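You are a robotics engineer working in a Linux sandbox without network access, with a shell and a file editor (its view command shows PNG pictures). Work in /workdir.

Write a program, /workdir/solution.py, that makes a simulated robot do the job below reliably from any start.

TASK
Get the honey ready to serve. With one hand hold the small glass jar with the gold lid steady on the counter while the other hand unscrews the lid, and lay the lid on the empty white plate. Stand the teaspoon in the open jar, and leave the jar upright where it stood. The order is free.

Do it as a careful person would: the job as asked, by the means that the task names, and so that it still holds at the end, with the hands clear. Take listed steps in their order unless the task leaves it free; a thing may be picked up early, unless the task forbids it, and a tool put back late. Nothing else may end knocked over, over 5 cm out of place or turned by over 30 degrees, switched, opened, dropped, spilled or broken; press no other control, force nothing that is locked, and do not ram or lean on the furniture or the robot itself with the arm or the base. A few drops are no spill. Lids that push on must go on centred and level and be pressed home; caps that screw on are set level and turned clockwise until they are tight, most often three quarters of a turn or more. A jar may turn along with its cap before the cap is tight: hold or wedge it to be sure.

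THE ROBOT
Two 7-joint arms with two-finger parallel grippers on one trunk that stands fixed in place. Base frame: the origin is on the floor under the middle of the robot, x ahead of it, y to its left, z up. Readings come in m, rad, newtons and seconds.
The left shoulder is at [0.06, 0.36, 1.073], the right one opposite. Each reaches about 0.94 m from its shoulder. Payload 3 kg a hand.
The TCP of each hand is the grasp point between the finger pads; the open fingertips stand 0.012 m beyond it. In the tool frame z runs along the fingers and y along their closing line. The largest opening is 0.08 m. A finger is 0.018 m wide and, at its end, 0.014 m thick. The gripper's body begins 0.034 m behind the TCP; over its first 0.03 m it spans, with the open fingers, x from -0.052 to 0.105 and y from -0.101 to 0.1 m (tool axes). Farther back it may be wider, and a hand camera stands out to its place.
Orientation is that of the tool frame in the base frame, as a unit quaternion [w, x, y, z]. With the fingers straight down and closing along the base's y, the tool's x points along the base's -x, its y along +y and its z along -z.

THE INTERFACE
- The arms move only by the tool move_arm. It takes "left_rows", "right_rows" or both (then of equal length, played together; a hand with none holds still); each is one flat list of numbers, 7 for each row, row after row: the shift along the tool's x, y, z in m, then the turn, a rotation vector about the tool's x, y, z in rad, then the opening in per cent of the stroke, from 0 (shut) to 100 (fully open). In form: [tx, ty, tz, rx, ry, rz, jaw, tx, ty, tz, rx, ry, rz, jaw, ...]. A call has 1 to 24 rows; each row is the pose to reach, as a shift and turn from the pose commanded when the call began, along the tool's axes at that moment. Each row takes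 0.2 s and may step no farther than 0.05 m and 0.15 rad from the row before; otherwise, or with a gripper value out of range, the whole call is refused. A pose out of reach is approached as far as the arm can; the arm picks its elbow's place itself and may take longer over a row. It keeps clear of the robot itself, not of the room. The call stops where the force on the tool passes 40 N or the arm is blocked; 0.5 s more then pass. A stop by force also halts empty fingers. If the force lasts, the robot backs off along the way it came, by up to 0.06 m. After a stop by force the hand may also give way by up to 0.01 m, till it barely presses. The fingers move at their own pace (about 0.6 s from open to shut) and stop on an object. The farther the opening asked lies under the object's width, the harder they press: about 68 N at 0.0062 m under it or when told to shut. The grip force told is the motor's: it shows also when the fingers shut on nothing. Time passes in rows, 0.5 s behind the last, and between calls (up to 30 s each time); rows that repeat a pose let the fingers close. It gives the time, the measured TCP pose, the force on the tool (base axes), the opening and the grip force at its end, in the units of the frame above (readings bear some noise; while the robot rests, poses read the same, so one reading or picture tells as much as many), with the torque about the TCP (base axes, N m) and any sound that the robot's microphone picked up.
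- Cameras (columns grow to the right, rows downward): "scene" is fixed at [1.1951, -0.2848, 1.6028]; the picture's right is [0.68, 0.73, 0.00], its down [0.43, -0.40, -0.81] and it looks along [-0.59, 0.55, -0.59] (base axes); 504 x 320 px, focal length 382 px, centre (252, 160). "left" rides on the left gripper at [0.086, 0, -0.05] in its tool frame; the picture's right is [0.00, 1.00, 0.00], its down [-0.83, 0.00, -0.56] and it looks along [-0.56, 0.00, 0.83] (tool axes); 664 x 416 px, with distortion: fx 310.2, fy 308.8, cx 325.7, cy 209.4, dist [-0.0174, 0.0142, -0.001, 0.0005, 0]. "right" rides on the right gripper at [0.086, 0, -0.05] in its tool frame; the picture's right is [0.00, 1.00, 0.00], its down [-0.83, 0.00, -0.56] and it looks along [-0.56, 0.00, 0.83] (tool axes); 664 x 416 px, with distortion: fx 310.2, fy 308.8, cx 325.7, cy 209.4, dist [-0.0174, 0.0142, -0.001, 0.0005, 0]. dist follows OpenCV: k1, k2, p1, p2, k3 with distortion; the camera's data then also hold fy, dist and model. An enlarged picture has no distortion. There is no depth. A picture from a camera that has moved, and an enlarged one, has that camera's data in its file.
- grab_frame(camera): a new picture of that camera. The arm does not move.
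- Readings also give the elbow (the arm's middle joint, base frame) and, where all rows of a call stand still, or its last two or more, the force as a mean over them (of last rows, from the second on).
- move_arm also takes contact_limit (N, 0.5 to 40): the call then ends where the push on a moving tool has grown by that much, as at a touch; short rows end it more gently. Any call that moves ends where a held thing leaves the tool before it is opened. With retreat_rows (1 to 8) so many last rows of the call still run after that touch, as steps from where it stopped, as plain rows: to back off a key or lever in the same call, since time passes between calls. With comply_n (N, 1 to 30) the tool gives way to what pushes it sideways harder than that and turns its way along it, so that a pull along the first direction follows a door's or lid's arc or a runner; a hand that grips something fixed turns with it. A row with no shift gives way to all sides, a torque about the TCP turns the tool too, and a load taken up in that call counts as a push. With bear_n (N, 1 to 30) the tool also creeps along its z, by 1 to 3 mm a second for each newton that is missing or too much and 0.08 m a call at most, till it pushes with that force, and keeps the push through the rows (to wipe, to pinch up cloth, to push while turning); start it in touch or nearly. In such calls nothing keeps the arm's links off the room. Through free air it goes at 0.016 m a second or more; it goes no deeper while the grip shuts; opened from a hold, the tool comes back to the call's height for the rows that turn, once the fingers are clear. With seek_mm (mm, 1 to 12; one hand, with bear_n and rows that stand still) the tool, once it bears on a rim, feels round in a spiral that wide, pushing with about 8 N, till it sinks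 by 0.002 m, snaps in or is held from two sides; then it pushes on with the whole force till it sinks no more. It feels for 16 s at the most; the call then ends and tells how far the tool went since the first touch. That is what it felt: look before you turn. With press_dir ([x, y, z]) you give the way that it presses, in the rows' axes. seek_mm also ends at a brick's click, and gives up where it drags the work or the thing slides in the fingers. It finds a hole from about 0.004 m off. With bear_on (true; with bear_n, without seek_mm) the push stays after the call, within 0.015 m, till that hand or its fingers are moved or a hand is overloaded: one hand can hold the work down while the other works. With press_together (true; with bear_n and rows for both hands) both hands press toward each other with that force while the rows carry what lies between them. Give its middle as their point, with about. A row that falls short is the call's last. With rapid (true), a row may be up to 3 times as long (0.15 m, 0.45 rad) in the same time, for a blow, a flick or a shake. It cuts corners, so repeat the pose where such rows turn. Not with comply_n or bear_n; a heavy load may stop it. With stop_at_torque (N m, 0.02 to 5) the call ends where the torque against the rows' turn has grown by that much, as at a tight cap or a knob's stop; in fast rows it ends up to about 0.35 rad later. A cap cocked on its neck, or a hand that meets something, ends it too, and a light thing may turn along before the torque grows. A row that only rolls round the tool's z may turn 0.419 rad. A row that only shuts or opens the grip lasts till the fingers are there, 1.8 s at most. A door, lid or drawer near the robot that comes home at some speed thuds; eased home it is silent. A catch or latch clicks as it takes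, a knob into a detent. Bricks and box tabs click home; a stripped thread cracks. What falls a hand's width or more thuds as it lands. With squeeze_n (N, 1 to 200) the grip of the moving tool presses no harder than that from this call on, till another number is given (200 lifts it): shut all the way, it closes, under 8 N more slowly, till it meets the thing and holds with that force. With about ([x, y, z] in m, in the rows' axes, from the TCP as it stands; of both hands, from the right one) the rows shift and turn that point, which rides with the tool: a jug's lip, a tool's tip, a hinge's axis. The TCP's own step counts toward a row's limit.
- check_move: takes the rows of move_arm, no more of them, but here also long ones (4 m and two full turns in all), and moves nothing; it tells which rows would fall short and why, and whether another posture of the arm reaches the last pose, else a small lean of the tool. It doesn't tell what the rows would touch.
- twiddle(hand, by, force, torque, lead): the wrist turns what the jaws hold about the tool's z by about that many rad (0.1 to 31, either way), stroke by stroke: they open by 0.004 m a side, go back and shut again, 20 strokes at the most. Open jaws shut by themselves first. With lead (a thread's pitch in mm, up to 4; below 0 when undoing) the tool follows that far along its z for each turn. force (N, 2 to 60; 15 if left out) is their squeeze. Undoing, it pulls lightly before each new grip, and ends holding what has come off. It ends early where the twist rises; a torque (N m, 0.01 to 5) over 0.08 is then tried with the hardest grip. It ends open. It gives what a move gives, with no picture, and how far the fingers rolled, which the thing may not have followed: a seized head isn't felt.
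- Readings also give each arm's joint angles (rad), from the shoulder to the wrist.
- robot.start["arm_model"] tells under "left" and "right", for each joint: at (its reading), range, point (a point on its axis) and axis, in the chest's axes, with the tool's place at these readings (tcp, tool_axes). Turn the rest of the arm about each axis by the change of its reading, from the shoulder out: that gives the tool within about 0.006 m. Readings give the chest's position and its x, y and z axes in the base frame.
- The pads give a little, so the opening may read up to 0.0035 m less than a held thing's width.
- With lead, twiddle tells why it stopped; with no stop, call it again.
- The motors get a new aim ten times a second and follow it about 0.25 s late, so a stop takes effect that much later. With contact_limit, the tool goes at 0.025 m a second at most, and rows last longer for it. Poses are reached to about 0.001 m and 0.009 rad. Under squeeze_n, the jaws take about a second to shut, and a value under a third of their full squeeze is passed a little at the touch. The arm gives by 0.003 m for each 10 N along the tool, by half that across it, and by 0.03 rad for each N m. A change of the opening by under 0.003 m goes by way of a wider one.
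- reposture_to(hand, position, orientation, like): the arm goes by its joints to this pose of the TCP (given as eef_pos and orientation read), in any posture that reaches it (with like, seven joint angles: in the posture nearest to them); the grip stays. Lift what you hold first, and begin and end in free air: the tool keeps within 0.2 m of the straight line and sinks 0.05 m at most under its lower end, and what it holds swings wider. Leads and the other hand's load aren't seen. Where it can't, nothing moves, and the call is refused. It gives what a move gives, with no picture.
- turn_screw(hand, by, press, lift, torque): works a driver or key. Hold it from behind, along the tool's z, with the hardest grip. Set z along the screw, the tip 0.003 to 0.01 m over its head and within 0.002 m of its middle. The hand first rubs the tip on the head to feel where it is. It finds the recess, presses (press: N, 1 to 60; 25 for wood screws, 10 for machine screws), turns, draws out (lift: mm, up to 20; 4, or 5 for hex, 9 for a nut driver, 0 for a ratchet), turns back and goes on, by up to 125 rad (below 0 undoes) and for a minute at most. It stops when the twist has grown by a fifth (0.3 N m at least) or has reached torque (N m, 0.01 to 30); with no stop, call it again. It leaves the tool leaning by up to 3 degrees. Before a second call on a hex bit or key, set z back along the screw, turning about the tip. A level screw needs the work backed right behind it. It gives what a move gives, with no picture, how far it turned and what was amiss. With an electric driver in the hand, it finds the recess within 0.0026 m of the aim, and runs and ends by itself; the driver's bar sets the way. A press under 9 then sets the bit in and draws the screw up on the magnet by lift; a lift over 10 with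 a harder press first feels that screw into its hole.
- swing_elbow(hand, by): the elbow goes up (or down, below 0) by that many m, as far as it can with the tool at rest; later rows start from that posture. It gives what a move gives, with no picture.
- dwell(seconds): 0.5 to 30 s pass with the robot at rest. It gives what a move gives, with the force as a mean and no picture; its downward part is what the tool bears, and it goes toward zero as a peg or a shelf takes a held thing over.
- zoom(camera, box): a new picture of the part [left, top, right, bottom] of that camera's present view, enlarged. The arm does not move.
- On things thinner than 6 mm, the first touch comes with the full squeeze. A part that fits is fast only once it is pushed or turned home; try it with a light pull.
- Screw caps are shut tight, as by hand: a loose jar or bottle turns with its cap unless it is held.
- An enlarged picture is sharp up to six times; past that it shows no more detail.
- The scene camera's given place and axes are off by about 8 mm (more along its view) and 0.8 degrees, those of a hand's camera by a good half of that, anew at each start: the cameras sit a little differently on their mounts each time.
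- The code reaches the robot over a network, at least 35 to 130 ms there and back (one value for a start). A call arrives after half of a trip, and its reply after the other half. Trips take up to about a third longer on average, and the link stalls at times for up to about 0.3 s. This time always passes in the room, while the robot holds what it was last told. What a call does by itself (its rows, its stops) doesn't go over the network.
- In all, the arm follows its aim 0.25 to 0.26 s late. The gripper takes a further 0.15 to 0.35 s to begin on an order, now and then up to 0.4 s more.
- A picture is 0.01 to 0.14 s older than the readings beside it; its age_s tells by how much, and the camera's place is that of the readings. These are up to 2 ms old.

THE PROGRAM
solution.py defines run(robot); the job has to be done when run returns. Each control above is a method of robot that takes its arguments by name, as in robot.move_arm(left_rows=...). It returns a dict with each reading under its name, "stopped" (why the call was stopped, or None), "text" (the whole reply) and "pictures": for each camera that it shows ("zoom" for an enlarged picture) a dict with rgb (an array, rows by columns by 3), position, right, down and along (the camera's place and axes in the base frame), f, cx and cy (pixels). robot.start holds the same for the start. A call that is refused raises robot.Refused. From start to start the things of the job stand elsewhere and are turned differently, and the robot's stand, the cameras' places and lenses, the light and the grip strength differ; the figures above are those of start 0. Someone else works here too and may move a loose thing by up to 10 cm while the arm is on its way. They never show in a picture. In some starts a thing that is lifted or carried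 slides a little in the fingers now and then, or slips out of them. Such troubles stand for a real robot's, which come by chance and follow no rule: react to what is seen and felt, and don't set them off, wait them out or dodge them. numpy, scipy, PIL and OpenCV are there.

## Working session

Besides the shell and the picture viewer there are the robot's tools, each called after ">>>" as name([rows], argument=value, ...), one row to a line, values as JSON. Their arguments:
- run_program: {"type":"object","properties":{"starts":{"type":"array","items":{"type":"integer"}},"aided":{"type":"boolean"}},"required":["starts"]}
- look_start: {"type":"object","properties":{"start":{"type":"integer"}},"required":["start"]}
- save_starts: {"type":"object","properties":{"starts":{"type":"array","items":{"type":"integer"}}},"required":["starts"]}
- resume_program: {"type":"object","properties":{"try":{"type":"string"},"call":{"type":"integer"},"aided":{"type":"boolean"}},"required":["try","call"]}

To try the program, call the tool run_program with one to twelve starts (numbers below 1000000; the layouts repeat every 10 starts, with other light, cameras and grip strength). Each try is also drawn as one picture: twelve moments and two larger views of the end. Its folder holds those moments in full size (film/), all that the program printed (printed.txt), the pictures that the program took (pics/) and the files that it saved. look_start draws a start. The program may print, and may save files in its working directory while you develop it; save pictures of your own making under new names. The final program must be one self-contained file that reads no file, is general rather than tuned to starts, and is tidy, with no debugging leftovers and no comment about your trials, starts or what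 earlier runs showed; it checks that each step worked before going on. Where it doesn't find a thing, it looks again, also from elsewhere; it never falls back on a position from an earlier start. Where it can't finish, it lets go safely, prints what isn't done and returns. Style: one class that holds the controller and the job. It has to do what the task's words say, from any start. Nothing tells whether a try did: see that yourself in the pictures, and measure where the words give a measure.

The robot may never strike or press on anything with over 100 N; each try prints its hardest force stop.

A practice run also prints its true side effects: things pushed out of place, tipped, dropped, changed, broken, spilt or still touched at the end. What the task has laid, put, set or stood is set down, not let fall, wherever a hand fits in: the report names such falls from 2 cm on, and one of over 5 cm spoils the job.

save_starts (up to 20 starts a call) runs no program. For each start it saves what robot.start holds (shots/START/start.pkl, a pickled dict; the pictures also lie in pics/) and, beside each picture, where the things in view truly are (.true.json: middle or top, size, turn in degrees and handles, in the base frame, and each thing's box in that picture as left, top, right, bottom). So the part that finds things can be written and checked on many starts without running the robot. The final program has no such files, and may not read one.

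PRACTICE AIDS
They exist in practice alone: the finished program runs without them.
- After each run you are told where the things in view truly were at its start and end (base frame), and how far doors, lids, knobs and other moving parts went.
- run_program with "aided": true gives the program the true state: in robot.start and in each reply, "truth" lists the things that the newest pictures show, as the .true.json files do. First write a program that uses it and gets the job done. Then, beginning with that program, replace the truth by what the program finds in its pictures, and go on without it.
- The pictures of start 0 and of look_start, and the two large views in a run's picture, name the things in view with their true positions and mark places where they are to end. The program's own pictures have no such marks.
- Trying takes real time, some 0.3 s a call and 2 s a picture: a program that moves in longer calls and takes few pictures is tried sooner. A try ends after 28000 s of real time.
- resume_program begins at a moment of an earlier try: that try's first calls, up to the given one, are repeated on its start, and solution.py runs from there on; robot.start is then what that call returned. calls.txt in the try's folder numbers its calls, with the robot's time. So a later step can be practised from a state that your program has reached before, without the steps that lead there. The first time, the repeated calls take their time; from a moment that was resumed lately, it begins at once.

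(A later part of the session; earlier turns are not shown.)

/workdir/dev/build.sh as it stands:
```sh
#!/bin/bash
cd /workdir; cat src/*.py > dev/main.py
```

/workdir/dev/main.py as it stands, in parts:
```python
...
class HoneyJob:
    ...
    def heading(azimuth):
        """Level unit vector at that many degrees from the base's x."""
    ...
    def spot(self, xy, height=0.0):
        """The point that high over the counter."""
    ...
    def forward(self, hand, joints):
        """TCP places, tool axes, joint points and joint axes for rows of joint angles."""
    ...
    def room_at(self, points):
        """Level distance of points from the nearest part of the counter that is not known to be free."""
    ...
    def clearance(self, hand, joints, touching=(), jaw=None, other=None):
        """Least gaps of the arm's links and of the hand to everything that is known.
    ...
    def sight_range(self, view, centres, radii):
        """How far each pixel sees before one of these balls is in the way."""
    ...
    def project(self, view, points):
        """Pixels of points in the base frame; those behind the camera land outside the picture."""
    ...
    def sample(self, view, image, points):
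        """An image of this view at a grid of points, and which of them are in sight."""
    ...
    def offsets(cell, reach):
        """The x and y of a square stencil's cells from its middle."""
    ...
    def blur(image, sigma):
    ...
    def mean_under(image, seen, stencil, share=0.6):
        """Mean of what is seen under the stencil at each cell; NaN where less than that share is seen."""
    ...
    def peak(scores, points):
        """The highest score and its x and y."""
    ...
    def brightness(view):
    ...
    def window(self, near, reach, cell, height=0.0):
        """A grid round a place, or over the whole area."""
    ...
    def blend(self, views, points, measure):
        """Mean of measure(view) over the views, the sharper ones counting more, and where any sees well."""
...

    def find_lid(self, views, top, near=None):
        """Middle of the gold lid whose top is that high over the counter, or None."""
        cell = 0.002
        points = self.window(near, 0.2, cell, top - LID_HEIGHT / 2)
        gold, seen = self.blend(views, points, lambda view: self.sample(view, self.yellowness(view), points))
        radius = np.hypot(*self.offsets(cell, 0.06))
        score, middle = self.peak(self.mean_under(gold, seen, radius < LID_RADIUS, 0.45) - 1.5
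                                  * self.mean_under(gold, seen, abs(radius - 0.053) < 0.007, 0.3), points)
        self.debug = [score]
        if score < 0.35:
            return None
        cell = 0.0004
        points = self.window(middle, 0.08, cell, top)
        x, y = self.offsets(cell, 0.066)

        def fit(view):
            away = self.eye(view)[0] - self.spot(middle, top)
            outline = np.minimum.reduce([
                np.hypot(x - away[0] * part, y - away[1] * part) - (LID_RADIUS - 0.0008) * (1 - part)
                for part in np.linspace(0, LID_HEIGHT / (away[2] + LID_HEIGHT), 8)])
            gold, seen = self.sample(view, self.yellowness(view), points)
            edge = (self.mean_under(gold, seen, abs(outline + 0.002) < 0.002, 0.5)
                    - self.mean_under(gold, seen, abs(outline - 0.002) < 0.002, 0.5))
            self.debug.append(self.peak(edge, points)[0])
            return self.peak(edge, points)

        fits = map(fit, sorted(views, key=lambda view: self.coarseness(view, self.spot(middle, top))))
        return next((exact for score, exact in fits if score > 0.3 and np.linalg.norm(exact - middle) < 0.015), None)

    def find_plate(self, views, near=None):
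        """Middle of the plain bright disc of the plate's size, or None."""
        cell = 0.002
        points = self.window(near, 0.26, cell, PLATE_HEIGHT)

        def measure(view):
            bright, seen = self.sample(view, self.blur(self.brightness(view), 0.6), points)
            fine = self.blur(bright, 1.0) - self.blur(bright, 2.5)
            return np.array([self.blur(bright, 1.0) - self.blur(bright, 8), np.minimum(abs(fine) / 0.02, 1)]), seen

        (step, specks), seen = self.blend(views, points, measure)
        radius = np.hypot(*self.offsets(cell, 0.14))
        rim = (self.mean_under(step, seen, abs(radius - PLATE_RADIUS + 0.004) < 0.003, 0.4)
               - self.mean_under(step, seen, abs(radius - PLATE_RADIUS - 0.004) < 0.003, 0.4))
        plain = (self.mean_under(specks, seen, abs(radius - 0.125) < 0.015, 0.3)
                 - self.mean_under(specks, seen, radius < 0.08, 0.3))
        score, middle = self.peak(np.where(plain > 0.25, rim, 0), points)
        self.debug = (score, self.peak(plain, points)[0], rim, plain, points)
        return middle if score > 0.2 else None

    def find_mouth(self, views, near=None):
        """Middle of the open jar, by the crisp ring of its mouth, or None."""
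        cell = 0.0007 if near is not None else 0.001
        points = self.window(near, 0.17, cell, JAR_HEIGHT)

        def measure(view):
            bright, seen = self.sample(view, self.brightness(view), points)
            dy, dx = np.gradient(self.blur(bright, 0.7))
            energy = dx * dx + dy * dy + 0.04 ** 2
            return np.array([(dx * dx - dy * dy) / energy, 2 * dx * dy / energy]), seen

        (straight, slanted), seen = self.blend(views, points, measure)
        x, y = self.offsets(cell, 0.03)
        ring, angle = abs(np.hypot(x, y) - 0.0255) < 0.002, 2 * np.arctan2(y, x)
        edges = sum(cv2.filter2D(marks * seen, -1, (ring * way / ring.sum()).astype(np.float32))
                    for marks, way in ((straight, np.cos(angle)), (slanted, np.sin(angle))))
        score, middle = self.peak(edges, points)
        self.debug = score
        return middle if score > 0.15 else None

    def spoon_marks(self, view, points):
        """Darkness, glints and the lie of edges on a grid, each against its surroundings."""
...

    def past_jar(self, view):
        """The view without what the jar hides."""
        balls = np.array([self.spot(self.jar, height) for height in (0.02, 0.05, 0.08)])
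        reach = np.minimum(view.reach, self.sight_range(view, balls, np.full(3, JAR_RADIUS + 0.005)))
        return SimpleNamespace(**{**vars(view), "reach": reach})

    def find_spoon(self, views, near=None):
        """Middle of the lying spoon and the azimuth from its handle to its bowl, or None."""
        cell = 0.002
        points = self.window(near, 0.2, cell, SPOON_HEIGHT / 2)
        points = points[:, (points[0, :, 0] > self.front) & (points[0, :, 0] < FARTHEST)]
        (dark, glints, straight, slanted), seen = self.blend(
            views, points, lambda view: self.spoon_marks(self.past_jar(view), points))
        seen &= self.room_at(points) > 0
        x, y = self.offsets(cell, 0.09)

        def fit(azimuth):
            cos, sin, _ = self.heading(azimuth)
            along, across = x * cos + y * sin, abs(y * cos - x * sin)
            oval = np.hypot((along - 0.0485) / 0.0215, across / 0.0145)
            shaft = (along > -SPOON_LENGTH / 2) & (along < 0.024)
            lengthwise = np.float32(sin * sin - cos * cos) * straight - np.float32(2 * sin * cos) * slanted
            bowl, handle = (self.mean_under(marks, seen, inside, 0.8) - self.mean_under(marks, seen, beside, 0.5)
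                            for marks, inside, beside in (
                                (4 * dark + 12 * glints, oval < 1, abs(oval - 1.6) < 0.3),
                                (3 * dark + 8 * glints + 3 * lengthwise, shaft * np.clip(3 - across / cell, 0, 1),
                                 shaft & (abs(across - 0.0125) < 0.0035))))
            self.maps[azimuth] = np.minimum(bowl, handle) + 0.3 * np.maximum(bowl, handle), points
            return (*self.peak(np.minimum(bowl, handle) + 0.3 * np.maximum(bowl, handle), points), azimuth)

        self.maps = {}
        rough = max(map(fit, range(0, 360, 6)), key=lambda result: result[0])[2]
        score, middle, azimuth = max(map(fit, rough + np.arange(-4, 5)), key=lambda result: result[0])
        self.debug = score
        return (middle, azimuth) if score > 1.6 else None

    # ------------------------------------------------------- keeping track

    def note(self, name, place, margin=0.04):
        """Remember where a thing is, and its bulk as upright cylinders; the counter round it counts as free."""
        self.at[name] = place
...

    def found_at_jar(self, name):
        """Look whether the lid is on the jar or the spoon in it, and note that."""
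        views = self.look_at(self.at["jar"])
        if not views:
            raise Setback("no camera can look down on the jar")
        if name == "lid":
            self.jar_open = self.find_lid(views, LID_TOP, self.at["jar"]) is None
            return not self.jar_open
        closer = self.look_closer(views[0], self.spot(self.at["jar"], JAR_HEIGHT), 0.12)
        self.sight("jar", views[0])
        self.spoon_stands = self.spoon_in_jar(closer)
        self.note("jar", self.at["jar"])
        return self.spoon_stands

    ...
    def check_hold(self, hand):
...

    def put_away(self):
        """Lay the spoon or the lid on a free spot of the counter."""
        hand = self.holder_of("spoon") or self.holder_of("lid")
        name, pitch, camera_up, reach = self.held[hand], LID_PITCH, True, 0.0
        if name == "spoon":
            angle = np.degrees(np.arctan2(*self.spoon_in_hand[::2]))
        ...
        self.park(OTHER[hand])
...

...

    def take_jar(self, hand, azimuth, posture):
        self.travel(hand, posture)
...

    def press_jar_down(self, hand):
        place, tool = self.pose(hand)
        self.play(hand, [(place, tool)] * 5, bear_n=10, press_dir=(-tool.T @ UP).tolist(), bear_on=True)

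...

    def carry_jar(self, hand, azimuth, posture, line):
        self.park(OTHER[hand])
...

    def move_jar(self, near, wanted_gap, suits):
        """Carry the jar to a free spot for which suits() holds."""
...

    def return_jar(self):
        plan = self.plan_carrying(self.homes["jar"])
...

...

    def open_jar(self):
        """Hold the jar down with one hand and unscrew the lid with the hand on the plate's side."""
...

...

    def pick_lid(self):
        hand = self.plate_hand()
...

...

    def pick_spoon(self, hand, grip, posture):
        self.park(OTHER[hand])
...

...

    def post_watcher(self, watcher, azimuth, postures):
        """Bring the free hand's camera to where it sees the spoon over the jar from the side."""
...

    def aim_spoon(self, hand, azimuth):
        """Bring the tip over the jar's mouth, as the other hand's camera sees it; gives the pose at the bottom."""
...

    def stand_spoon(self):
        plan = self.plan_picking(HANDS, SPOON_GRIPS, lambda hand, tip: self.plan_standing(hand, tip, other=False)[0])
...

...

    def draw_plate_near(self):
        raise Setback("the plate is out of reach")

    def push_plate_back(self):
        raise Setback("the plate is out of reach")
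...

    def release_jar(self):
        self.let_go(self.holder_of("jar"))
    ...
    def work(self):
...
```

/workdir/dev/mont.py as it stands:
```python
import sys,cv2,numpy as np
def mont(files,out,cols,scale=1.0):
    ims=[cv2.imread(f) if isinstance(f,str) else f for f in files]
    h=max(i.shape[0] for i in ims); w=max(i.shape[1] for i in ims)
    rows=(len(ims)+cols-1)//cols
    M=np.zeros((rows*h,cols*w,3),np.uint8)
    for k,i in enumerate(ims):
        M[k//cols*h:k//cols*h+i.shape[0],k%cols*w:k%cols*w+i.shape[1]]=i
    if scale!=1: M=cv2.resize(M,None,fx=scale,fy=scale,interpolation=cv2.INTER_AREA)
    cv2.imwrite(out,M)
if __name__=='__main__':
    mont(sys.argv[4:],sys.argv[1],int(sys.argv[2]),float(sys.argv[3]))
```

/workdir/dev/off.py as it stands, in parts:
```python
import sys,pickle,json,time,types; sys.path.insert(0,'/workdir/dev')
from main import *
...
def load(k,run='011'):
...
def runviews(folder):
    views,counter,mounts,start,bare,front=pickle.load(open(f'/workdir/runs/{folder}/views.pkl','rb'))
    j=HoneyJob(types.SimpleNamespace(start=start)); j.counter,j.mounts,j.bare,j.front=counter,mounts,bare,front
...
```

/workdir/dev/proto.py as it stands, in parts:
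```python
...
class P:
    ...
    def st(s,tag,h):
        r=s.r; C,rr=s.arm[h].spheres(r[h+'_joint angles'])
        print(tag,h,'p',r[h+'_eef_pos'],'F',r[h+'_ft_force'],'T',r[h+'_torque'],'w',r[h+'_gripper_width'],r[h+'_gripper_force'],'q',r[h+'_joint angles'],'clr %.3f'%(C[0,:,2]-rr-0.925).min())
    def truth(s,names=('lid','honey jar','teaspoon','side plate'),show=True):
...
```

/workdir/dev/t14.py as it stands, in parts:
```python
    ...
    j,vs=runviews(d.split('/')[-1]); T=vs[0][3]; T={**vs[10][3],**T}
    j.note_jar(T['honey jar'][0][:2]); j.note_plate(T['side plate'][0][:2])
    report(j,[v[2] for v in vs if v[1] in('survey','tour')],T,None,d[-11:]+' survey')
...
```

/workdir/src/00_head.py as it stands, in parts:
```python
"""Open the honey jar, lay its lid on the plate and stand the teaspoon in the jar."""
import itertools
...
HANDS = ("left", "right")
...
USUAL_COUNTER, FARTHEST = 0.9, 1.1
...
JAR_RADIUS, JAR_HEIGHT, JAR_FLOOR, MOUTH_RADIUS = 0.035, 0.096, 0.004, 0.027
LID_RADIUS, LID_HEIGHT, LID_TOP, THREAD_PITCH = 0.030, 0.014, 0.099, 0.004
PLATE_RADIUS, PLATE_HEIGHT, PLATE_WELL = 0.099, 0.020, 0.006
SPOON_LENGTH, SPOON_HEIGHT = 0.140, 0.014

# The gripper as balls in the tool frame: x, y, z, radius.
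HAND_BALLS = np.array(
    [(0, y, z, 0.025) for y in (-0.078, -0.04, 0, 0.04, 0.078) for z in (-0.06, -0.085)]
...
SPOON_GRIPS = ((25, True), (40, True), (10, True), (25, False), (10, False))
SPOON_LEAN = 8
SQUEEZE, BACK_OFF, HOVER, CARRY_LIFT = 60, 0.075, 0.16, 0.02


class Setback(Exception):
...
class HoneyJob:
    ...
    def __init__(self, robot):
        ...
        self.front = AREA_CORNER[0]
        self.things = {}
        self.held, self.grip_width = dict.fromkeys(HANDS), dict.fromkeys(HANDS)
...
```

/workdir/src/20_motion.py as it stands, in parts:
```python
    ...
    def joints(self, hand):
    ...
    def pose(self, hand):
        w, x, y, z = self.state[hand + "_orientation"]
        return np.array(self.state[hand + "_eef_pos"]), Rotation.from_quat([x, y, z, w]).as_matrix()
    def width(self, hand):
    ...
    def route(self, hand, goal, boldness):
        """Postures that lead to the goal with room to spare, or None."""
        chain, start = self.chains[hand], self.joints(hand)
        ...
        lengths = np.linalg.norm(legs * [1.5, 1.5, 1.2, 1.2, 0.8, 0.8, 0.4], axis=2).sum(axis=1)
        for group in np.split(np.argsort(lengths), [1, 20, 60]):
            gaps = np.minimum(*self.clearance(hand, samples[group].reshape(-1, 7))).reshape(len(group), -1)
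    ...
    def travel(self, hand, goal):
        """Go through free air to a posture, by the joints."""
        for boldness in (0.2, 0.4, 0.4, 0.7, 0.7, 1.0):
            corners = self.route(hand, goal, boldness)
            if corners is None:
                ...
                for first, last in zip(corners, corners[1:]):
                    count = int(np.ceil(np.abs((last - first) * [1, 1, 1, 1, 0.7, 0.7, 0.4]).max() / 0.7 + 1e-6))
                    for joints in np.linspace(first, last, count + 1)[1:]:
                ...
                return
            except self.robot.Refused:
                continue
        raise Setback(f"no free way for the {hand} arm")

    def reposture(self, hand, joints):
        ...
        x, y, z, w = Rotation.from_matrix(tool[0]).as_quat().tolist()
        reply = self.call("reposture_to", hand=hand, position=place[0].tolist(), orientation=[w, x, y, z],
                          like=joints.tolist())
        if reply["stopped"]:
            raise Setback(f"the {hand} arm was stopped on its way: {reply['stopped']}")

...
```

```bash
cd /workdir && python - <<'E'
p='src/00_head.py'; s=open(p).read()
s=s.replace('''SPOON_LENGTH, SPOON_HEIGHT = 0.140, 0.014
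''','''SPOON_LENGTH, SPOON_HEIGHT = 0.140, 0.014
BULK = {"jar": (JAR_RADIUS, LID_TOP), "plate": (PLATE_RADIUS, PLATE_HEIGHT), "lid": (LID_RADIUS, PLATE_HEIGHT),
        "spoon": (0.015, SPOON_HEIGHT)}
''')
s=s.replace('''SPOON_LEAN = 8
''','')
s=s.replace('''SQUEEZE, BACK_OFF, HOVER, CARRY_LIFT = 60, 0.075, 0.16, 0.02
''','''SQUEEZE, BACK_OFF, HOVER, CARRY_LIFT = 60, 0.075, 0.16, 0.02
MOST_STEPS, MOST_FAILURES_IN_A_ROW = 70, 4
''')
s=s[:s.index('        self.things = {}')]+'''        # Where each thing is (the spoon with its azimuth), its bulk, and which things want a new look near where.
        self.at, self.things, self.unsure = {}, {}, {}
        self.false_spoons = []
        self.held, self.grip_width = dict.fromkeys(HANDS), dict.fromkeys(HANDS)
        self.spoon_in_hand = None
        self.homes = {}
        self.lid_turned = 0
        self.surveyed = self.jar_open = self.lid_set_down = self.spoon_stands = self.inspected = False
'''
open(p,'w').write(s)

p='src/20_motion.py'; s=open(p).read()
s=s.replace('''        for group in np.split(''','''        if self.held[hand]:
            x, _, z = self.forward(hand, samples.reshape(-1, 7))[0].reshape(160, -1, 3).transpose(2, 0, 1)
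            lengths += 10 * z.max(axis=1) + 30 * np.maximum(self.front + 0.08 - x, 0).max(axis=1)
        for group in np.split(''')
s=s.replace('''"""Postures that lead to the goal with room to spare, or None."""''','''"""Postures that lead to the goal with room to spare, a load low and over the counter; or None."""''')
s=s.replace('''        for boldness in (0.2, 0.4, 0.4, 0.7, 0.7, 1.0):
''','''        stride = 0.7
        for boldness in (0.2, 0.4, 0.4, 0.7, 0.7, 1.0):
''')
s=s.replace('''.max() / 0.7 + 1e-6))''','''.max() / stride + 1e-6))''')
s=s.replace('''            except self.robot.Refused:
                continue
''','''            except self.robot.Refused:
                stride *= 0.6
''')
s=s.replace('''                          like=joints.tolist())
''','''                          like=joints.tolist())
        self.check_hold(hand)
''')
open(p,'w').write(s)

p='src/35_find.py'; s=open(p).read()
s=s[:s.index('    def past_jar(')]+'''    def past_jar(self, view):
        """The view without what the jar hides."""
        balls = np.array([self.spot(self.at["jar"], height) for height in (0.02, 0.05, 0.08)])
        reach = np.minimum(view.reach, self.sight_range(view, balls, np.full(3, JAR_RADIUS + 0.005)))
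        return SimpleNamespace(**{**vars(view), "reach": reach})

    def find_spoon(self, views, near=None):
        """The x and y of the lying spoon's middle and the azimuth from its handle to its bowl, or None."""
        cell = 0.002
        points = self.window(near, 0.2, cell, SPOON_HEIGHT / 2)
        points = points[:, (points[0, :, 0] > self.front + 0.01) & (points[0, :, 0] < FARTHEST)]
        (dark, glints, straight, slanted), seen = self.blend(
            views, points, lambda view: self.spoon_marks(self.past_jar(view), points))
        seen &= self.room_at(points) > 0
        x, y = self.offsets(cell, 0.09)
        beliefs = [(place, -0.7) for place in self.false_spoons]
        if "spoon" in self.things:
            beliefs.append((self.at["spoon"], 0.5))

        def fit(azimuth):
            cos, sin, _ = self.heading(azimuth)
            along, across = x * cos + y * sin, abs(y * cos - x * sin)
            oval = np.hypot((along - 0.0485) / 0.0215, across / 0.0145)
            shaft = (along > -SPOON_LENGTH / 2) & (along < 0.024)
            bowl, handle = (self.mean_under(marks, seen, inside, 0.8) - self.mean_under(marks, seen, beside, 0.5)
                            for marks, inside, beside in (
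                                (4 * dark + 12 * glints, oval < 1, abs(oval - 1.6) < 0.3),
                                (3 * dark + 8 * glints + 3 * self.lengthwise(straight, slanted, azimuth),
                                 shaft * np.clip(3 - across / cell, 0, 1), shaft & (abs(across - 0.0125) < 0.0035))))
            scores = np.minimum(bowl, handle) + 0.3 * np.maximum(bowl, handle)
            self.maps[azimuth] = scores.copy(), points
            for place, bonus in beliefs:
                if self.heading(place[2]) @ self.heading(azimuth) > 0.97:
                    scores += bonus * (np.linalg.norm(points[..., :2] - place[:2], axis=2) < 0.02)
            return (*self.peak(scores, points), azimuth)

        self.maps = {}
        rough = max(map(fit, range(0, 360, 6)), key=lambda result: result[0])[2]
        score, middle, azimuth = max(map(fit, rough + np.arange(-4, 5)), key=lambda result: result[0])
        self.debug = score
        return np.append(middle, azimuth) if score > (1.5 if near is None else 2.0) else None

    def spoon_in_jar(self, view):
        """Whether a view from above shows the straight edges of a handle inside the jar's mouth."""
        cell = 0.0004
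        x, y = self.offsets(cell, 0.03)
        points = self.spot(self.at["jar"], JAR_HEIGHT) + np.dstack([x, y, 0 * x])
        (straight, slanted), _ = self.edge_marks(view, points, 1.5, 0.012)
        scores = []
        for azimuth in range(0, 360, 6):
            cos, sin, _ = self.heading(azimuth)
            band = (x * cos + y * sin > 0.003) & (abs(y * cos - x * sin) < 0.007) & (np.hypot(x, y) < 0.021)
            scores.append(self.lengthwise(straight, slanted, azimuth)[band].mean())
        self.debug = max(scores)
        return max(scores) > 0.2

    def find_held_tip(self, views, poses):
        """The held spoon's tip in the tool frame, or None, from two views of a still camera with the hand moved."""
        change = self.blur(self.brightness(views[0]) - self.brightness(views[1]), 1)
        shade = cv2.resize(cv2.medianBlur(np.uint8(np.clip(128 + 200 * change[::4, ::4], 0, 255)), 31),
                           change.shape[::-1])
        change = self.blur(np.minimum(abs(change - (shade.astype(np.float32) - 128) / 200) / 0.08, 1), 2)
        model = np.array([(back, 0) for back in np.linspace(0.045, 0.085, 14)]
                         + [(0.0215 + 0.018 * size * np.cos(angle), 0.012 * size * np.sin(angle))
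                            for size in (0.5, 1) for angle in np.linspace(0, 2 * np.pi, 12, endpoint=False)])
        angles, lengths = np.meshgrid(np.arctan2(*self.spoon_in_hand[::2]) + np.radians(np.arange(-60, 60, 0.5)),
                                      np.arange(0.085, 0.14, 0.002))
        ways = np.column_stack([np.sin(angles).ravel(), np.zeros(angles.size), np.cos(angles).ravel()])
        local = ways[:, None] * (lengths.reshape(-1, 1, 1) - model[:, :1]) + model[:, 1:] * (0, 1, 0)
        scores = 1.0
        for view, (place, tool) in zip(views, poses):
            changed, seen = self.sample(view, change, place + local @ tool.T)
            scores = np.minimum(scores, (changed * seen).mean(axis=1))
        self.debug = scores.max()
        self.maps = change, scores.reshape(angles.shape)
        return ways[scores.argmax()] * lengths.ravel()[scores.argmax()] if scores.max() > 0.4 else None

    def find(self, name, views, near=None):
        if name == "jar":
            return self.find_mouth(views, near) if self.jar_open else self.find_lid(views, LID_TOP, near)
        if name == "lid":
            return self.find_lid(views, LID_HEIGHT + PLATE_WELL / 2, near)
        return self.find_plate(views, near) if name == "plate" else self.find_spoon(views, near)
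'''
old=s[s.index('''        def measure(view):
            bright, seen = self.sample(view, self.brightness(view), points)
            dy, dx'''):s.index('''        x, y = self.offsets(cell, 0.03)
        ring''')]
s=s.replace("\n\n"+old,'''
        (straight, slanted), seen = self.blend(views, points, lambda view: self.edge_marks(view, points, 0.7, 0.04))
''')
s=s.replace('''    def find_mouth(''','''    def edge_marks(self, view, points, sigma, faint):
        """The lie of edges on a grid, as cosine and sine of twice their normal's angle; faint ones count less."""
        bright, seen = self.sample(view, self.brightness(view), points)
        dy, dx = np.gradient(self.blur(bright, sigma))
        energy = dx * dx + dy * dy + faint ** 2
        return np.array([(dx * dx - dy * dy) / energy, 2 * dx * dy / energy]), seen

    def lengthwise(self, straight, slanted, azimuth):
        """How much such edges run along an azimuth."""
        cos, sin, _ = self.heading(2 * azimuth).astype(np.float32)
        return -cos * straight - sin * slanted

    def find_mouth(''')
s=s.replace("return middle if score > 0.15 else None","return middle if score > 0.3 else None")
open(p,'w').write(s)
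E
dev/build.sh; sed -n '/def edge_marks/,/def spoon_marks/p' src/35_find.py; head -5 src/10_kin.py
cat > dev/harness.py <<'E'
import sys,pickle,time,traceback,functools,os; sys.path.insert(0,'/workdir/dev')
from main import *
np.set_printoptions(precision=4,suppress=True,linewidth=200)
STEPS=('survey','open_jar','carry_jar','take_jar','unscrew','lay_lid','pick_spoon','stand_spoon','return_jar','locate','tour','pick_lid','draw_plate_near','push_plate_back','put_away','recover','inspect','move_jar','aim_spoon','release_jar','wind_up','found_at_jar','post_watcher')
NAMES={'lid':'lid','jar':'honey jar','spoon':'teaspoon','plate':'side plate'}
class Dev(HoneyJob):
    fault=None
    def __init__(s,robot):
        s.f=open('log.txt','w'); s.n=0; s.T={}; s.views=[]; s.tag=''; s.snaps={}; s.extra=[]
        super().__init__(robot); s.upd(robot.start)
    def log(s,*a): print('[%d %.0fs]'%(s.n,s.state['t']),*a,file=s.f,flush=True)
    def upd(s,r):
        t=r.get('truth')
        if t:
            for o in (t['things'] if isinstance(t,dict) else t):
                if 'centre' in o and o['name'] in NAMES.values():
                    new=(np.array(o['centre']),o['yaw'],o['tilt']); old=s.T.get(o['name'])
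                    if old is None or np.linalg.norm(old[0]-new[0])>0.0015 or abs(old[1]-new[1])>2 or abs(old[2]-new[2])>1: s.log('   TRUTH',o['name'],*new)
                    s.T[o['name']]=new
    def call(s,control,**k):
        if s.fault: s.fault(s,control,k)
        try: r=super().call(control,**k)
        except s.robot.Refused as e:
            s.log('REFUSED',control,e); raise
        s.n+=1
        h=k.get('hand') or ('left' if 'left_rows' in k else 'right' if 'right_rows' in k else None)
        ex=[l[:70] for l in r['text'].split('\n') if not l.startswith(('left','right','chest','t:','taken','truth'))and 'times;' not in l and len(l)<400]
        if h: s.log(control,h,{a:b for a,b in k.items() if a not in('left_rows','right_rows','hand','position','orientation','like','press_dir')},'p',s.pose(h)[0],'F',r[h+'_ft_force'],'T',r[h+'_torque'],'w',s.width(h),'clr',np.round(s.clearance(h,s.joints(h)),3).ravel(),ex or '')
        s.upd(r); return r
    def read_picture(s,cam,pic):
        v=super().read_picture(cam,pic); s.views.append((s.n,s.tag,v,dict(s.T),dict(s.held),s.jar_open,s.spoon_stands)); return v
    def save(s):
        pickle.dump((s.views,s.counter,s.mounts,getattr(s,'start0',None) or dict(s.robot.start),s.bare,s.front),open('views.pkl','wb')); pickle.dump(s.snaps,open('snaps.pkl','wb')); pickle.dump(s.extra,open('extra.pkl','wb'))
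    def find_held_tip(s,views,poses):
        r=super().find_held_tip(views,poses); true=None
        if 'teaspoon' in s.T:
            p,t=poses[1]; true=t.T@(s.T['teaspoon'][0]-p)
        ang=lambda v: None if v is None else (round(np.degrees(np.arctan2(v[0],v[2])),1),round(np.linalg.norm(v),4))
        s.log('    held_tip expected',ang(s.spoon_in_hand),'found',ang(r),'true centre',ang(true),'y',None if true is None else true[1].round(4),'score %.2f'%s.debug)
        s.extra.append(('tip',s.n,views,poses,s.spoon_in_hand,true)); return r
    def spoon_in_jar(s,view):
        r=super().spoon_in_jar(view); s.log('    spoon_in_jar',r,'%.2f'%s.debug); s.extra.append(('in',s.n,view,s.at['jar'],dict(s.T))); return r
    def verdict(s):
        T=s.T
        if len(T)<4: return ''
        return 'TRUE lid-plate %.3f h %.3f tilt %d | spoon-jar %.3f h %.3f | jar tilt %d'%(np.linalg.norm((T['lid'][0]-T['side plate'][0])[:2]),T['lid'][0][2]-0.925,T['lid'][2],np.linalg.norm((T['teaspoon'][0]-T['honey jar'][0])[:2]),T['teaspoon'][0][2]-0.925,T['honey jar'][2])
def wrap(name):
    f=getattr(HoneyJob,name,None)
    if f is None: return
    def g(s,*a,**k):
        s.log('==',name,[x for x in a if isinstance(x,(str,int,float,np.number,tuple))],list(s.unsure) if name=='locate' else ''); old=s.tag; s.tag=name
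        s.snaps.setdefault(s.n,pickle.dumps({k:v for k,v in s.__dict__.items() if k not in('robot','f','views','snaps','debug','state','chains','maps','extra','fault','start0','tag')}))
        try: return f(s,*a,**k)
        except Setback as e: s.log('SETBACK',name,e); raise
        finally: s.tag=old
    setattr(Dev,name,g)
for n in STEPS: wrap(n)
def wrapf(name,thing):
    f=getattr(HoneyJob,name)
    def g(s,views,*a,**k):
        s.debug=None; r=f(s,views,*a,**k)
        d=s.debug[:2] if isinstance(s.debug,tuple) else s.debug
        s.log('   ',name,len(views),'->',r,'score',None if d is None else np.round(d,2),'err mm',None if r is None or thing not in s.T else ((r[:2]-s.T[thing][0][:2])*1000).round(1))
        return r
    setattr(Dev,name,g)
for n,t in (('find_lid','lid'),('find_plate','side plate'),('find_spoon','teaspoon'),('find_mouth','honey jar')): wrapf(n,t)
def go(j):
    t=time.process_time()
    try: j.work()
    except Exception as e: print('FAIL',j.n,repr(e)); j.log(traceback.format_exc())
    j.save(); print('calls',j.n,'cpu %.0f'%(time.process_time()-t),j.verdict())
def run(robot): go(Dev(robot))

def resumed(robot,folder,n=None):
    import types
    views,counter,mounts,start,bare,front=pickle.load(open(f'/workdir/runs/{folder}/views.pkl','rb'))
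    now=dict(robot.start); j=Dev(types.SimpleNamespace(start=start)); j.robot=robot; j.state.update(now)
    j.counter,j.mounts,j.bare,j.front=counter,mounts,bare,front
    if n is not None:
        j.__dict__.update(pickle.loads(pickle.load(open(f'/workdir/runs/{folder}/snaps.pkl','rb'))[n]))
    j.start0=start; j.upd(now)
    return j
E
cat > solution.py <<'E'
import sys; sys.path.insert(0,'/workdir/dev')
from harness import run
E
```

```text
    def edge_marks(self, view, points, sigma, faint):
        """The lie of edges on a grid, as cosine and sine of twice their normal's angle; faint ones count less."""
        bright, seen = self.sample(view, self.brightness(view), points)
        dy, dx = np.gradient(self.blur(bright, sigma))
        energy = dx * dx + dy * dy + faint ** 2
        return np.array([(dx * dx - dy * dy) / energy, 2 * dx * dy / energy]), seen

    def lengthwise(self, straight, slanted, azimuth):
        """How much such edges run along an azimuth."""
        cos, sin, _ = self.heading(2 * azimuth).astype(np.float32)
        return -cos * straight - sin * slanted

    def find_mouth(self, views, near=None):
        """Middle of the open jar, by the crisp ring of its mouth, or None."""
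        cell = 0.0007 if near is not None else 0.001
        points = self.window(near, 0.17, cell, JAR_HEIGHT)
        (straight, slanted), seen = self.blend(views, points, lambda view: self.edge_marks(view, points, 0.7, 0.04))
        x, y = self.offsets(cell, 0.03)
        ring, angle = abs(np.hypot(x, y) - 0.0255) < 0.002, 2 * np.arctan2(y, x)
        edges = sum(cv2.filter2D(marks * seen, -1, (ring * way / ring.sum()).astype(np.float32))
                    for marks, way in ((straight, np.cos(angle)), (slanted, np.sin(angle))))
        score, middle = self.peak(edges, points)
        self.debug = score
        return middle if score > 0.3 else None

    def spoon_marks(self, view, points):

    # ------------------------------------------------------------ geometry

    @staticmethod
    def heading(azimuth):
```

>>> run_program(starts=[10,16], aided=true)

```text
start 10: the program ran to its end; ended at 271 s after 146 calls; force stops 0; side effects: none; picture: runs/022_start10/film.png
truly, at the start (base frame, m): honey jar middle [0.588, 0.189, 0.973], turned 48.0 degrees; side plate middle [0.951, 0.407, 0.935], turned -26.0 degrees; teaspoon middle [0.651, 0.026, 0.932], turned 31.0 degrees; honey jar top [0.588, 0.189, 0.929], turned 48.0 degrees; lid middle [0.588, 0.189, 1.017], turned 48.0 degrees
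truly, at the end (base frame, m): honey jar middle [0.588, 0.19, 0.973], turned 48.0 degrees; side plate middle [0.951, 0.407, 0.935], turned -27.0 degrees; teaspoon middle [0.584, 0.178, 0.996], turned 76.0 degrees; honey jar top [0.588, 0.19, 0.929], turned 48.0 degrees
truly, parts that move: middle unit top drawer slides from 0 (shut) to 480 (open) mm: 0 at the start, 0 to 0 on the way, 0 at the end
The honey is ready to serve.
calls 145 cpu 47 TRUE lid-plate 0.002 h 0.013 tilt 0 | spoon-jar 0.013 h 0.071 | jar tilt 0

start 16: the program ran to its end; ended at 1556 s after 809 calls; force stops 1, the hardest at 40 N; side effects: none; picture: runs/022_start16/film.png
truly, at the start (base frame, m): honey jar middle [0.57, -0.165, 0.973], turned -2.0 degrees; side plate middle [0.635, 0.213, 0.935], turned -86.0 degrees; teaspoon middle [0.76, -0.077, 0.932], turned 127.0 degrees; honey jar top [0.57, -0.165, 0.929], turned -2.0 degrees; lid middle [0.57, -0.165, 1.017], turned -2.0 degrees
truly, at the end (base frame, m): honey jar middle [0.573, -0.169, 0.973], turned -9.0 degrees; side plate middle [0.635, 0.213, 0.935], turned -86.0 degrees; teaspoon middle [0.581, -0.245, 0.933], turned -173.0 degrees; honey jar top [0.573, -0.169, 0.929], turned -9.0 degrees; lid middle [0.634, 0.212, 0.938], turned -102.0 degrees
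Setback: the spoon keeps turning in the fingers
Setback: the spoon has slipped out of the right hand
Setback: the spoon has slipped out of the right hand
Setback: the spoon is not to be seen in the hand
Setback: the spoon has slipped out of the right hand
Setback: the spoon is not to be seen in the hand
Setback: the spoon has slipped out of the right hand
Setback: the spoon has slipped out of the right hand
Setback: the right hand has not got the spoon
Setback: the spoon has slipped out of the right hand
Setback: the spoon keeps turning in the fingers
Setback: the spoon has slipped out of the right hand
Setback: the spoon is not to be seen in the hand
Setback: the spoon keeps turning in the fingers
Setback: the spoon has slipped out of the right hand
Setback: the spoon has slipped out of the right hand
Setback: the spoon has slipped out of the right hand
Setback: the spoon is not to be seen in the hand
Setback: the spoon is not to be seen in the hand
Setback: the spoon has slipped out of the right hand
Setback: the spoon is not to be seen in the hand
Setback: the spoon has slipped out of the right hand
Setback: the spoon has slipped out of the right hand
Setback: the spoon has slipped out of the right hand
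Setback: the spoon has slipped out of the right hand
Setback: the right hand was stopped: stopped in row 3 (right hand): the force on the tool changed by as much as was asked; the commanded pose now lies on the row's line, as far along as the tool got
Setback: the spoon is not to be seen in the hand
Setback: the spoon has slipped out of the right hand
Not done: leaving the jar where it stood; a last look at it all.
calls 809 cpu 239 TRUE lid-plate 0.001 h 0.013 tilt 0 | spoon-jar 0.076 h 0.008 | jar tilt 0
```

```bash
cd /workdir && grep -E "held_tip|spoon_in_jar" runs/022_start10/log.txt; sed -n '/== stand_spoon/,$p' runs/022_start16/log.txt | grep -E "held_tip|spoon_in_jar|SETBACK (stand|carry|return)|== pick_spoon|find_spoon|squeeze_n': 60|== carry_jar|== put_away" | sed -E "s/p \[.*T \[[^]]*\]//; s/clr.*//" | cut -c1-170 | head -120
```

```text
[117 228s]     held_tip expected (np.float64(61.7), np.float64(0.1146)) found (np.float64(57.7), np.float64(0.115)) true centre (np.float64(52.6), np.float64(0.0439)) y -0.0005 score 0.66
[133 255s]     spoon_in_jar True 0.30
[92 181s] == pick_spoon ['right', (10, True)] 
[97 190s]     find_spoon 1 -> [  0.762  -0.078 126.   ] score 3.8 err mm [ 2. -1.]
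[102 205s] move_arm right {'squeeze_n': 60}  w 0.0076 
[114 223s]     held_tip expected (np.float64(77.3), np.float64(0.1153)) found (np.float64(98.3), np.float64(0.117)) true centre (np.float64(65.0), np.float64(0.0432)) y 0
[120 228s]     held_tip expected (np.float64(98.3), np.float64(0.117)) found (np.float64(71.8), np.float64(0.115)) true centre (np.float64(64.8), np.float64(0.043)) y 0.0
[126 234s]     held_tip expected (np.float64(71.8), np.float64(0.115)) found (np.float64(96.8), np.float64(0.121)) true centre (np.float64(65.5), np.float64(0.0436)) y 0.
[126 234s] SETBACK stand_spoon the spoon keeps turning in the fingers
[127 235s] == put_away [] 
[142 266s]     find_spoon 1 -> [ 0.7429 -0.0793  0.    ] score 3.34 err mm [-1.1 -0.3]
[142 266s] == pick_spoon ['right', (10, True)] 
[145 272s]     find_spoon 1 -> [ 0.7429 -0.0793  0.    ] score 3.84 err mm [-1.1 -0.3]
[150 289s] move_arm right {'squeeze_n': 60}  w 0.0078 
[152 293s] SETBACK stand_spoon the spoon has slipped out of the right hand
[159 303s]     find_spoon 1 -> [  0.6511  -0.2253 326.    ] score 3.32 err mm [-2.9  1.7]
[159 303s] == carry_jar ['right', np.int64(-30)] 
[168 319s] move_arm right {'squeeze_n': 60}  w 0.0694 
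[178 347s] == pick_spoon ['right', (25, True)] 
[182 353s]     find_spoon 1 -> [  0.6511  -0.2253 328.    ] score 3.35 err mm [-2.9  1.7]
[187 369s] move_arm right {'squeeze_n': 60}  w 0.0075 
[190 374s] SETBACK stand_spoon the spoon has slipped out of the right hand
[196 383s]     find_spoon 1 -> None score 1.59 err mm None
[199 388s]     find_spoon 2 -> [  0.643   -0.0668 326.    ] score 2.78 err mm [-2.  -1.8]
[199 388s] == pick_spoon ['right', (25, True)] 
[202 397s]     find_spoon 1 -> [  0.643   -0.0648 323.    ] score 3.54 err mm [-2.   0.2]
[207 412s] move_arm right {'squeeze_n': 60}  w 0.008 
[220 430s]     held_tip expected (np.float64(61.7), np.float64(0.1146)) found None true centre (np.float64(55.5), np.float64(0.0453)) y 0.0005 score 0.34
[220 430s] SETBACK stand_spoon the spoon is not to be seen in the hand
[221 431s] == put_away [] 
[238 464s]     find_spoon 1 -> [ 0.786  -0.2395  0.    ] score 2.98 err mm [-2.   0.5]
[238 464s] == pick_spoon ['right', (25, True)] 
[241 471s]     find_spoon 1 -> [ 0.786  -0.2395  0.    ] score 3.61 err mm [-2.   0.5]
[246 487s] move_arm right {'squeeze_n': 60}  w 0.0082 
[248 491s] SETBACK stand_spoon the spoon has slipped out of the right hand
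[255 501s]     find_spoon 1 -> [  0.744   -0.2072 342.    ] score 3.34 err mm [-1.   0.8]
[255 501s] == pick_spoon ['right', (25, True)] 
[258 508s]     find_spoon 1 -> [  0.744   -0.2072 342.    ] score 4.31 err mm [-1.   0.8]
[263 524s] move_arm right {'squeeze_n': 60}  w 0.0079 
[277 544s]     held_tip expected (np.float64(61.7), np.float64(0.1146)) found None true centre (np.float64(55.6), np.float64(0.0471)) y 0.0 score 0.36
[277 544s] SETBACK stand_spoon the spoon is not to be seen in the hand
[278 546s] == put_away [] 
[289 563s]     find_spoon 1 -> [  0.7377  -0.2479 321.    ] score 3.25 err mm [ 0.7 -0.9]
[289 563s] == pick_spoon ['right', (25, True)] 
[292 571s]     find_spoon 1 -> [  0.7377  -0.2479 322.    ] score 3.84 err mm [ 0.7 -0.9]
[297 585s] move_arm right {'squeeze_n': 60}  w 0.0065 
[298 588s] SETBACK stand_spoon the spoon has slipped out of the right hand
[305 597s]     find_spoon 1 -> [  0.7169  -0.2432 329.    ] score 2.59 err mm [-2.1  3.8]
[305 597s] == pick_spoon ['right', (25, True)] 
[308 604s]     find_spoon 1 -> [  0.7169  -0.2452 328.    ] score 3.33 err mm [-2.1  1.8]
[313 619s] move_arm right {'squeeze_n': 60}  w 0.0007 
[313 619s] SETBACK stand_spoon the right hand has not got the spoon
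[320 630s]     find_spoon 1 -> [  0.7029  -0.2592 314.    ] score 3.32 err mm [-3.1  2.8]
[320 630s] == pick_spoon ['right', (25, True)] 
[323 637s]     find_spoon 1 -> [  0.7049  -0.2592 313.    ] score 3.66 err mm [-1.1  2.8]
[328 653s] move_arm right {'squeeze_n': 60}  w 0.0072 
[331 658s] SETBACK stand_spoon the spoon has slipped out of the right hand
[336 665s]     find_spoon 1 -> [  0.8197  -0.2021 330.    ] score 2.88 err mm [ 0.7 -1.1]
[336 665s] == pick_spoon ['right', (10, True)] 
[339 671s]     find_spoon 1 -> [  0.8217  -0.2021 329.    ] score 3.62 err mm [ 2.7 -1.1]
[344 686s] move_arm right {'squeeze_n': 60}  w 0.0071 
[356 702s]     held_tip expected (np.float64(77.3), np.float64(0.1153)) found (np.float64(98.8), np.float64(0.121)) true centre (np.float64(71.6), np.float64(0.0424)) y 0
[362 707s]     held_tip expected (np.float64(98.8), np.float64(0.121)) found (np.float64(76.3), np.float64(0.115)) true centre (np.float64(71.2), np.float64(0.042)) y -0.
[368 713s]     held_tip expected (np.float64(76.3), np.float64(0.115)) found (np.float64(100.8), np.float64(0.127)) true centre (np.float64(71.6), np.float64(0.0417)) y 0
[368 713s] SETBACK stand_spoon the spoon keeps turning in the fingers
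[369 714s] == put_away [] 
[381 738s]     find_spoon 1 -> [ 0.6867 -0.24    0.    ] score 3.54 err mm [-1.3  0. ]
[381 738s] == pick_spoon ['right', (25, True)] 
[384 744s]     find_spoon 1 -> [ 0.6867 -0.24    0.    ] score 4.24 err mm [-1.3  0. ]
[389 760s] move_arm right {'squeeze_n': 60}  w 0.0074 
[401 777s]     held_tip expected (np.float64(61.7), np.float64(0.1146)) found None true centre (np.float64(55.0), np.float64(0.0468)) y -0.0002 score 0.31
[401 777s] SETBACK stand_spoon the spoon is not to be seen in the hand
[402 779s] == put_away [] 
[418 811s]     find_spoon 1 -> [ 0.706  -0.2407 -1.    ] score 3.53 err mm [-3.   0.3]
[418 811s] == pick_spoon ['right', (25, True)] 
[421 818s]     find_spoon 1 -> [ 0.706  -0.2407 -1.    ] score 4.17 err mm [-3.   0.3]
[426 832s] move_arm right {'squeeze_n': 60}  w 0.0079 
[439 849s]     held_tip expected (np.float64(61.7), np.float64(0.1146)) found (np.float64(79.2), np.float64(0.135)) true centre (np.float64(56.2), np.float64(0.0495)) y 0
[445 855s]     held_tip expected (np.float64(79.2), np.float64(0.135)) found (np.float64(60.7), np.float64(0.123)) true centre (np.float64(55.7), np.float64(0.0501)) y 0.
[451 860s]     held_tip expected (np.float64(60.7), np.float64(0.123)) found (np.float64(79.7), np.float64(0.129)) true centre (np.float64(56.3), np.float64(0.0499)) y 0.
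[451 860s] SETBACK stand_spoon the spoon keeps turning in the fingers
[452 861s] == put_away [] 
[468 896s]     find_spoon 1 -> [ 0.6266 -0.1989 -1.    ] score 3.3 err mm [-2.4  0.1]
[468 896s] == pick_spoon ['right', (25, True)] 
[471 903s]     find_spoon 1 -> [ 0.6266 -0.1989 -1.    ] score 3.93 err mm [-2.4  0.1]
[476 920s] move_arm right {'squeeze_n': 60}  w 0.0079 
[477 923s] SETBACK stand_spoon the spoon has slipped out of the right hand
[484 932s]     find_spoon 1 -> [  0.6101  -0.1997 357.    ] score 3.02 err mm [-1.9 -0.7]
[484 932s] == pick_spoon ['right', (25, True)] 
[487 940s]     find_spoon 1 -> [  0.6101  -0.1997 357.    ] score 3.49 err mm [-1.9 -0.7]
[492 955s] move_arm right {'squeeze_n': 60}  w 0.0075 
[493 957s] SETBACK stand_spoon the spoon has slipped out of the right hand
[500 967s]     find_spoon 1 -> [ 0.6002 -0.1486  6.    ] score 2.79 err mm [-3.8  0.4]
[500 967s] == pick_spoon ['right', (25, True)] 
[503 975s]     find_spoon 1 -> [ 0.6002 -0.1486  8.    ] score 3.57 err mm [-3.8  0.4]
[508 989s] move_arm right {'squeeze_n': 60}  w 0.0081 
[509 992s] SETBACK stand_spoon the spoon has slipped out of the right hand
[516 1002s]     find_spoon 1 -> [ 0.5776 -0.1503  8.    ] score 2.88 err mm [-1.4 -1.3]
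[516 1002s] == pick_spoon ['right', (25, True)] 
[519 1009s]     find_spoon 1 -> [ 0.5776 -0.1503  8.    ] score 3.47 err mm [-1.4 -1.3]
[524 1023s] move_arm right {'squeeze_n': 60}  w 0.0079 
[537 1041s]     held_tip expected (np.float64(61.7), np.float64(0.1146)) found None true centre (np.float64(57.1), np.float64(0.0453)) y 0.0 score 0.39
[537 1041s] SETBACK stand_spoon the spoon is not to be seen in the hand
[538 1042s] == put_away [] 
[554 1074s]     find_spoon 1 -> [ 0.7072 -0.2385 -1.    ] score 3.09 err mm [-1.8  0.5]
[554 1074s] == pick_spoon ['right', (25, True)] 
[557 1081s]     find_spoon 1 -> [ 0.7052 -0.2385 -1.    ] score 3.7 err mm [-3.8  0.5]
[562 1096s] move_arm right {'squeeze_n': 60}  w 0.0084 
[574 1113s]     held_tip expected (np.float64(61.7), np.float64(0.1146)) found None true centre (np.float64(56.5), np.float64(0.0483)) y -0.0004 score 0.34
[574 1113s] SETBACK stand_spoon the spoon is not to be seen in the hand
[575 1114s] == put_away [] 
[586 1132s]     find_spoon 1 -> [  0.5646  -0.2155 350.    ] score 3.15 err mm [ 0.6 -0.5]
[586 1132s] == pick_spoon ['right', (25, True)] 
[589 1139s]     find_spoon 1 -> [  0.5646  -0.2155 352.    ] score 3.72 err mm [ 0.6 -0.5]
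[594 1152s] move_arm right {'squeeze_n': 60}  w 0.0081 
[607 1170s]     held_tip expected (np.float64(61.7), np.float64(0.1146)) found (np.float64(47.7), np.float64(0.115)) true centre (np.float64(42.6), np.float64(0.0446)) y 
[613 1175s]     held_tip expected (np.float64(47.7), np.float64(0.115)) found None true centre (np.float64(43.3), np.float64(0.0448)) y -0.0004 score 0.27
[613 1175s] SETBACK stand_spoon the spoon is not to be seen in the hand
[614 1176s] == put_away [] 
[630 1210s]     find_spoon 1 -> [ 0.7103 -0.2422 90.    ] score 3.27 err mm [ 0.3 -1.2]
[630 1210s] == pick_spoon ['right', (25, True)] 
[633 1215s]     find_spoon 1 -> [ 0.7103 -0.2422 90.    ] score 3.88 err mm [ 0.3 -1.2]
```

```bash
cd /workdir/dev && cat > t16.py <<'E'
from off import *
def cases(folder):
    j,vs=runviews(folder)
    return j,[e for e in pickle.load(open(f'/workdir/runs/{folder}/extra.pkl','rb'))]
if __name__=='__main__':
    j,E=cases('022_start16'); ims=[]
    E=[e for e in E if e[0]=='tip']
    for e in [E[0],E[3],E[4],E[9]]:
        _,n,views,poses,exp,true=e; j.spoon_in_hand=exp; r=j.find_held_tip(views,poses); ch=j.maps[0]
        p,t=poses[1]; c=j.project(views[1],p+t@exp*0.6).astype(int)
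        for im in (views[0].rgb[...,::-1],views[1].rgb[...,::-1],np.dstack([np.uint8(ch*255*(views[0].reach>1)*(views[1].reach>1))]*3)):
            im=cv2.copyMakeBorder(im,200,200,200,200,0); ims.append(im[c[1]+200-130:c[1]+200+130,c[0]+200-170:c[0]+200+170])
    mont(ims,'m.png',3,1.2)
E
python t16.py
```

```text
(no output)
```

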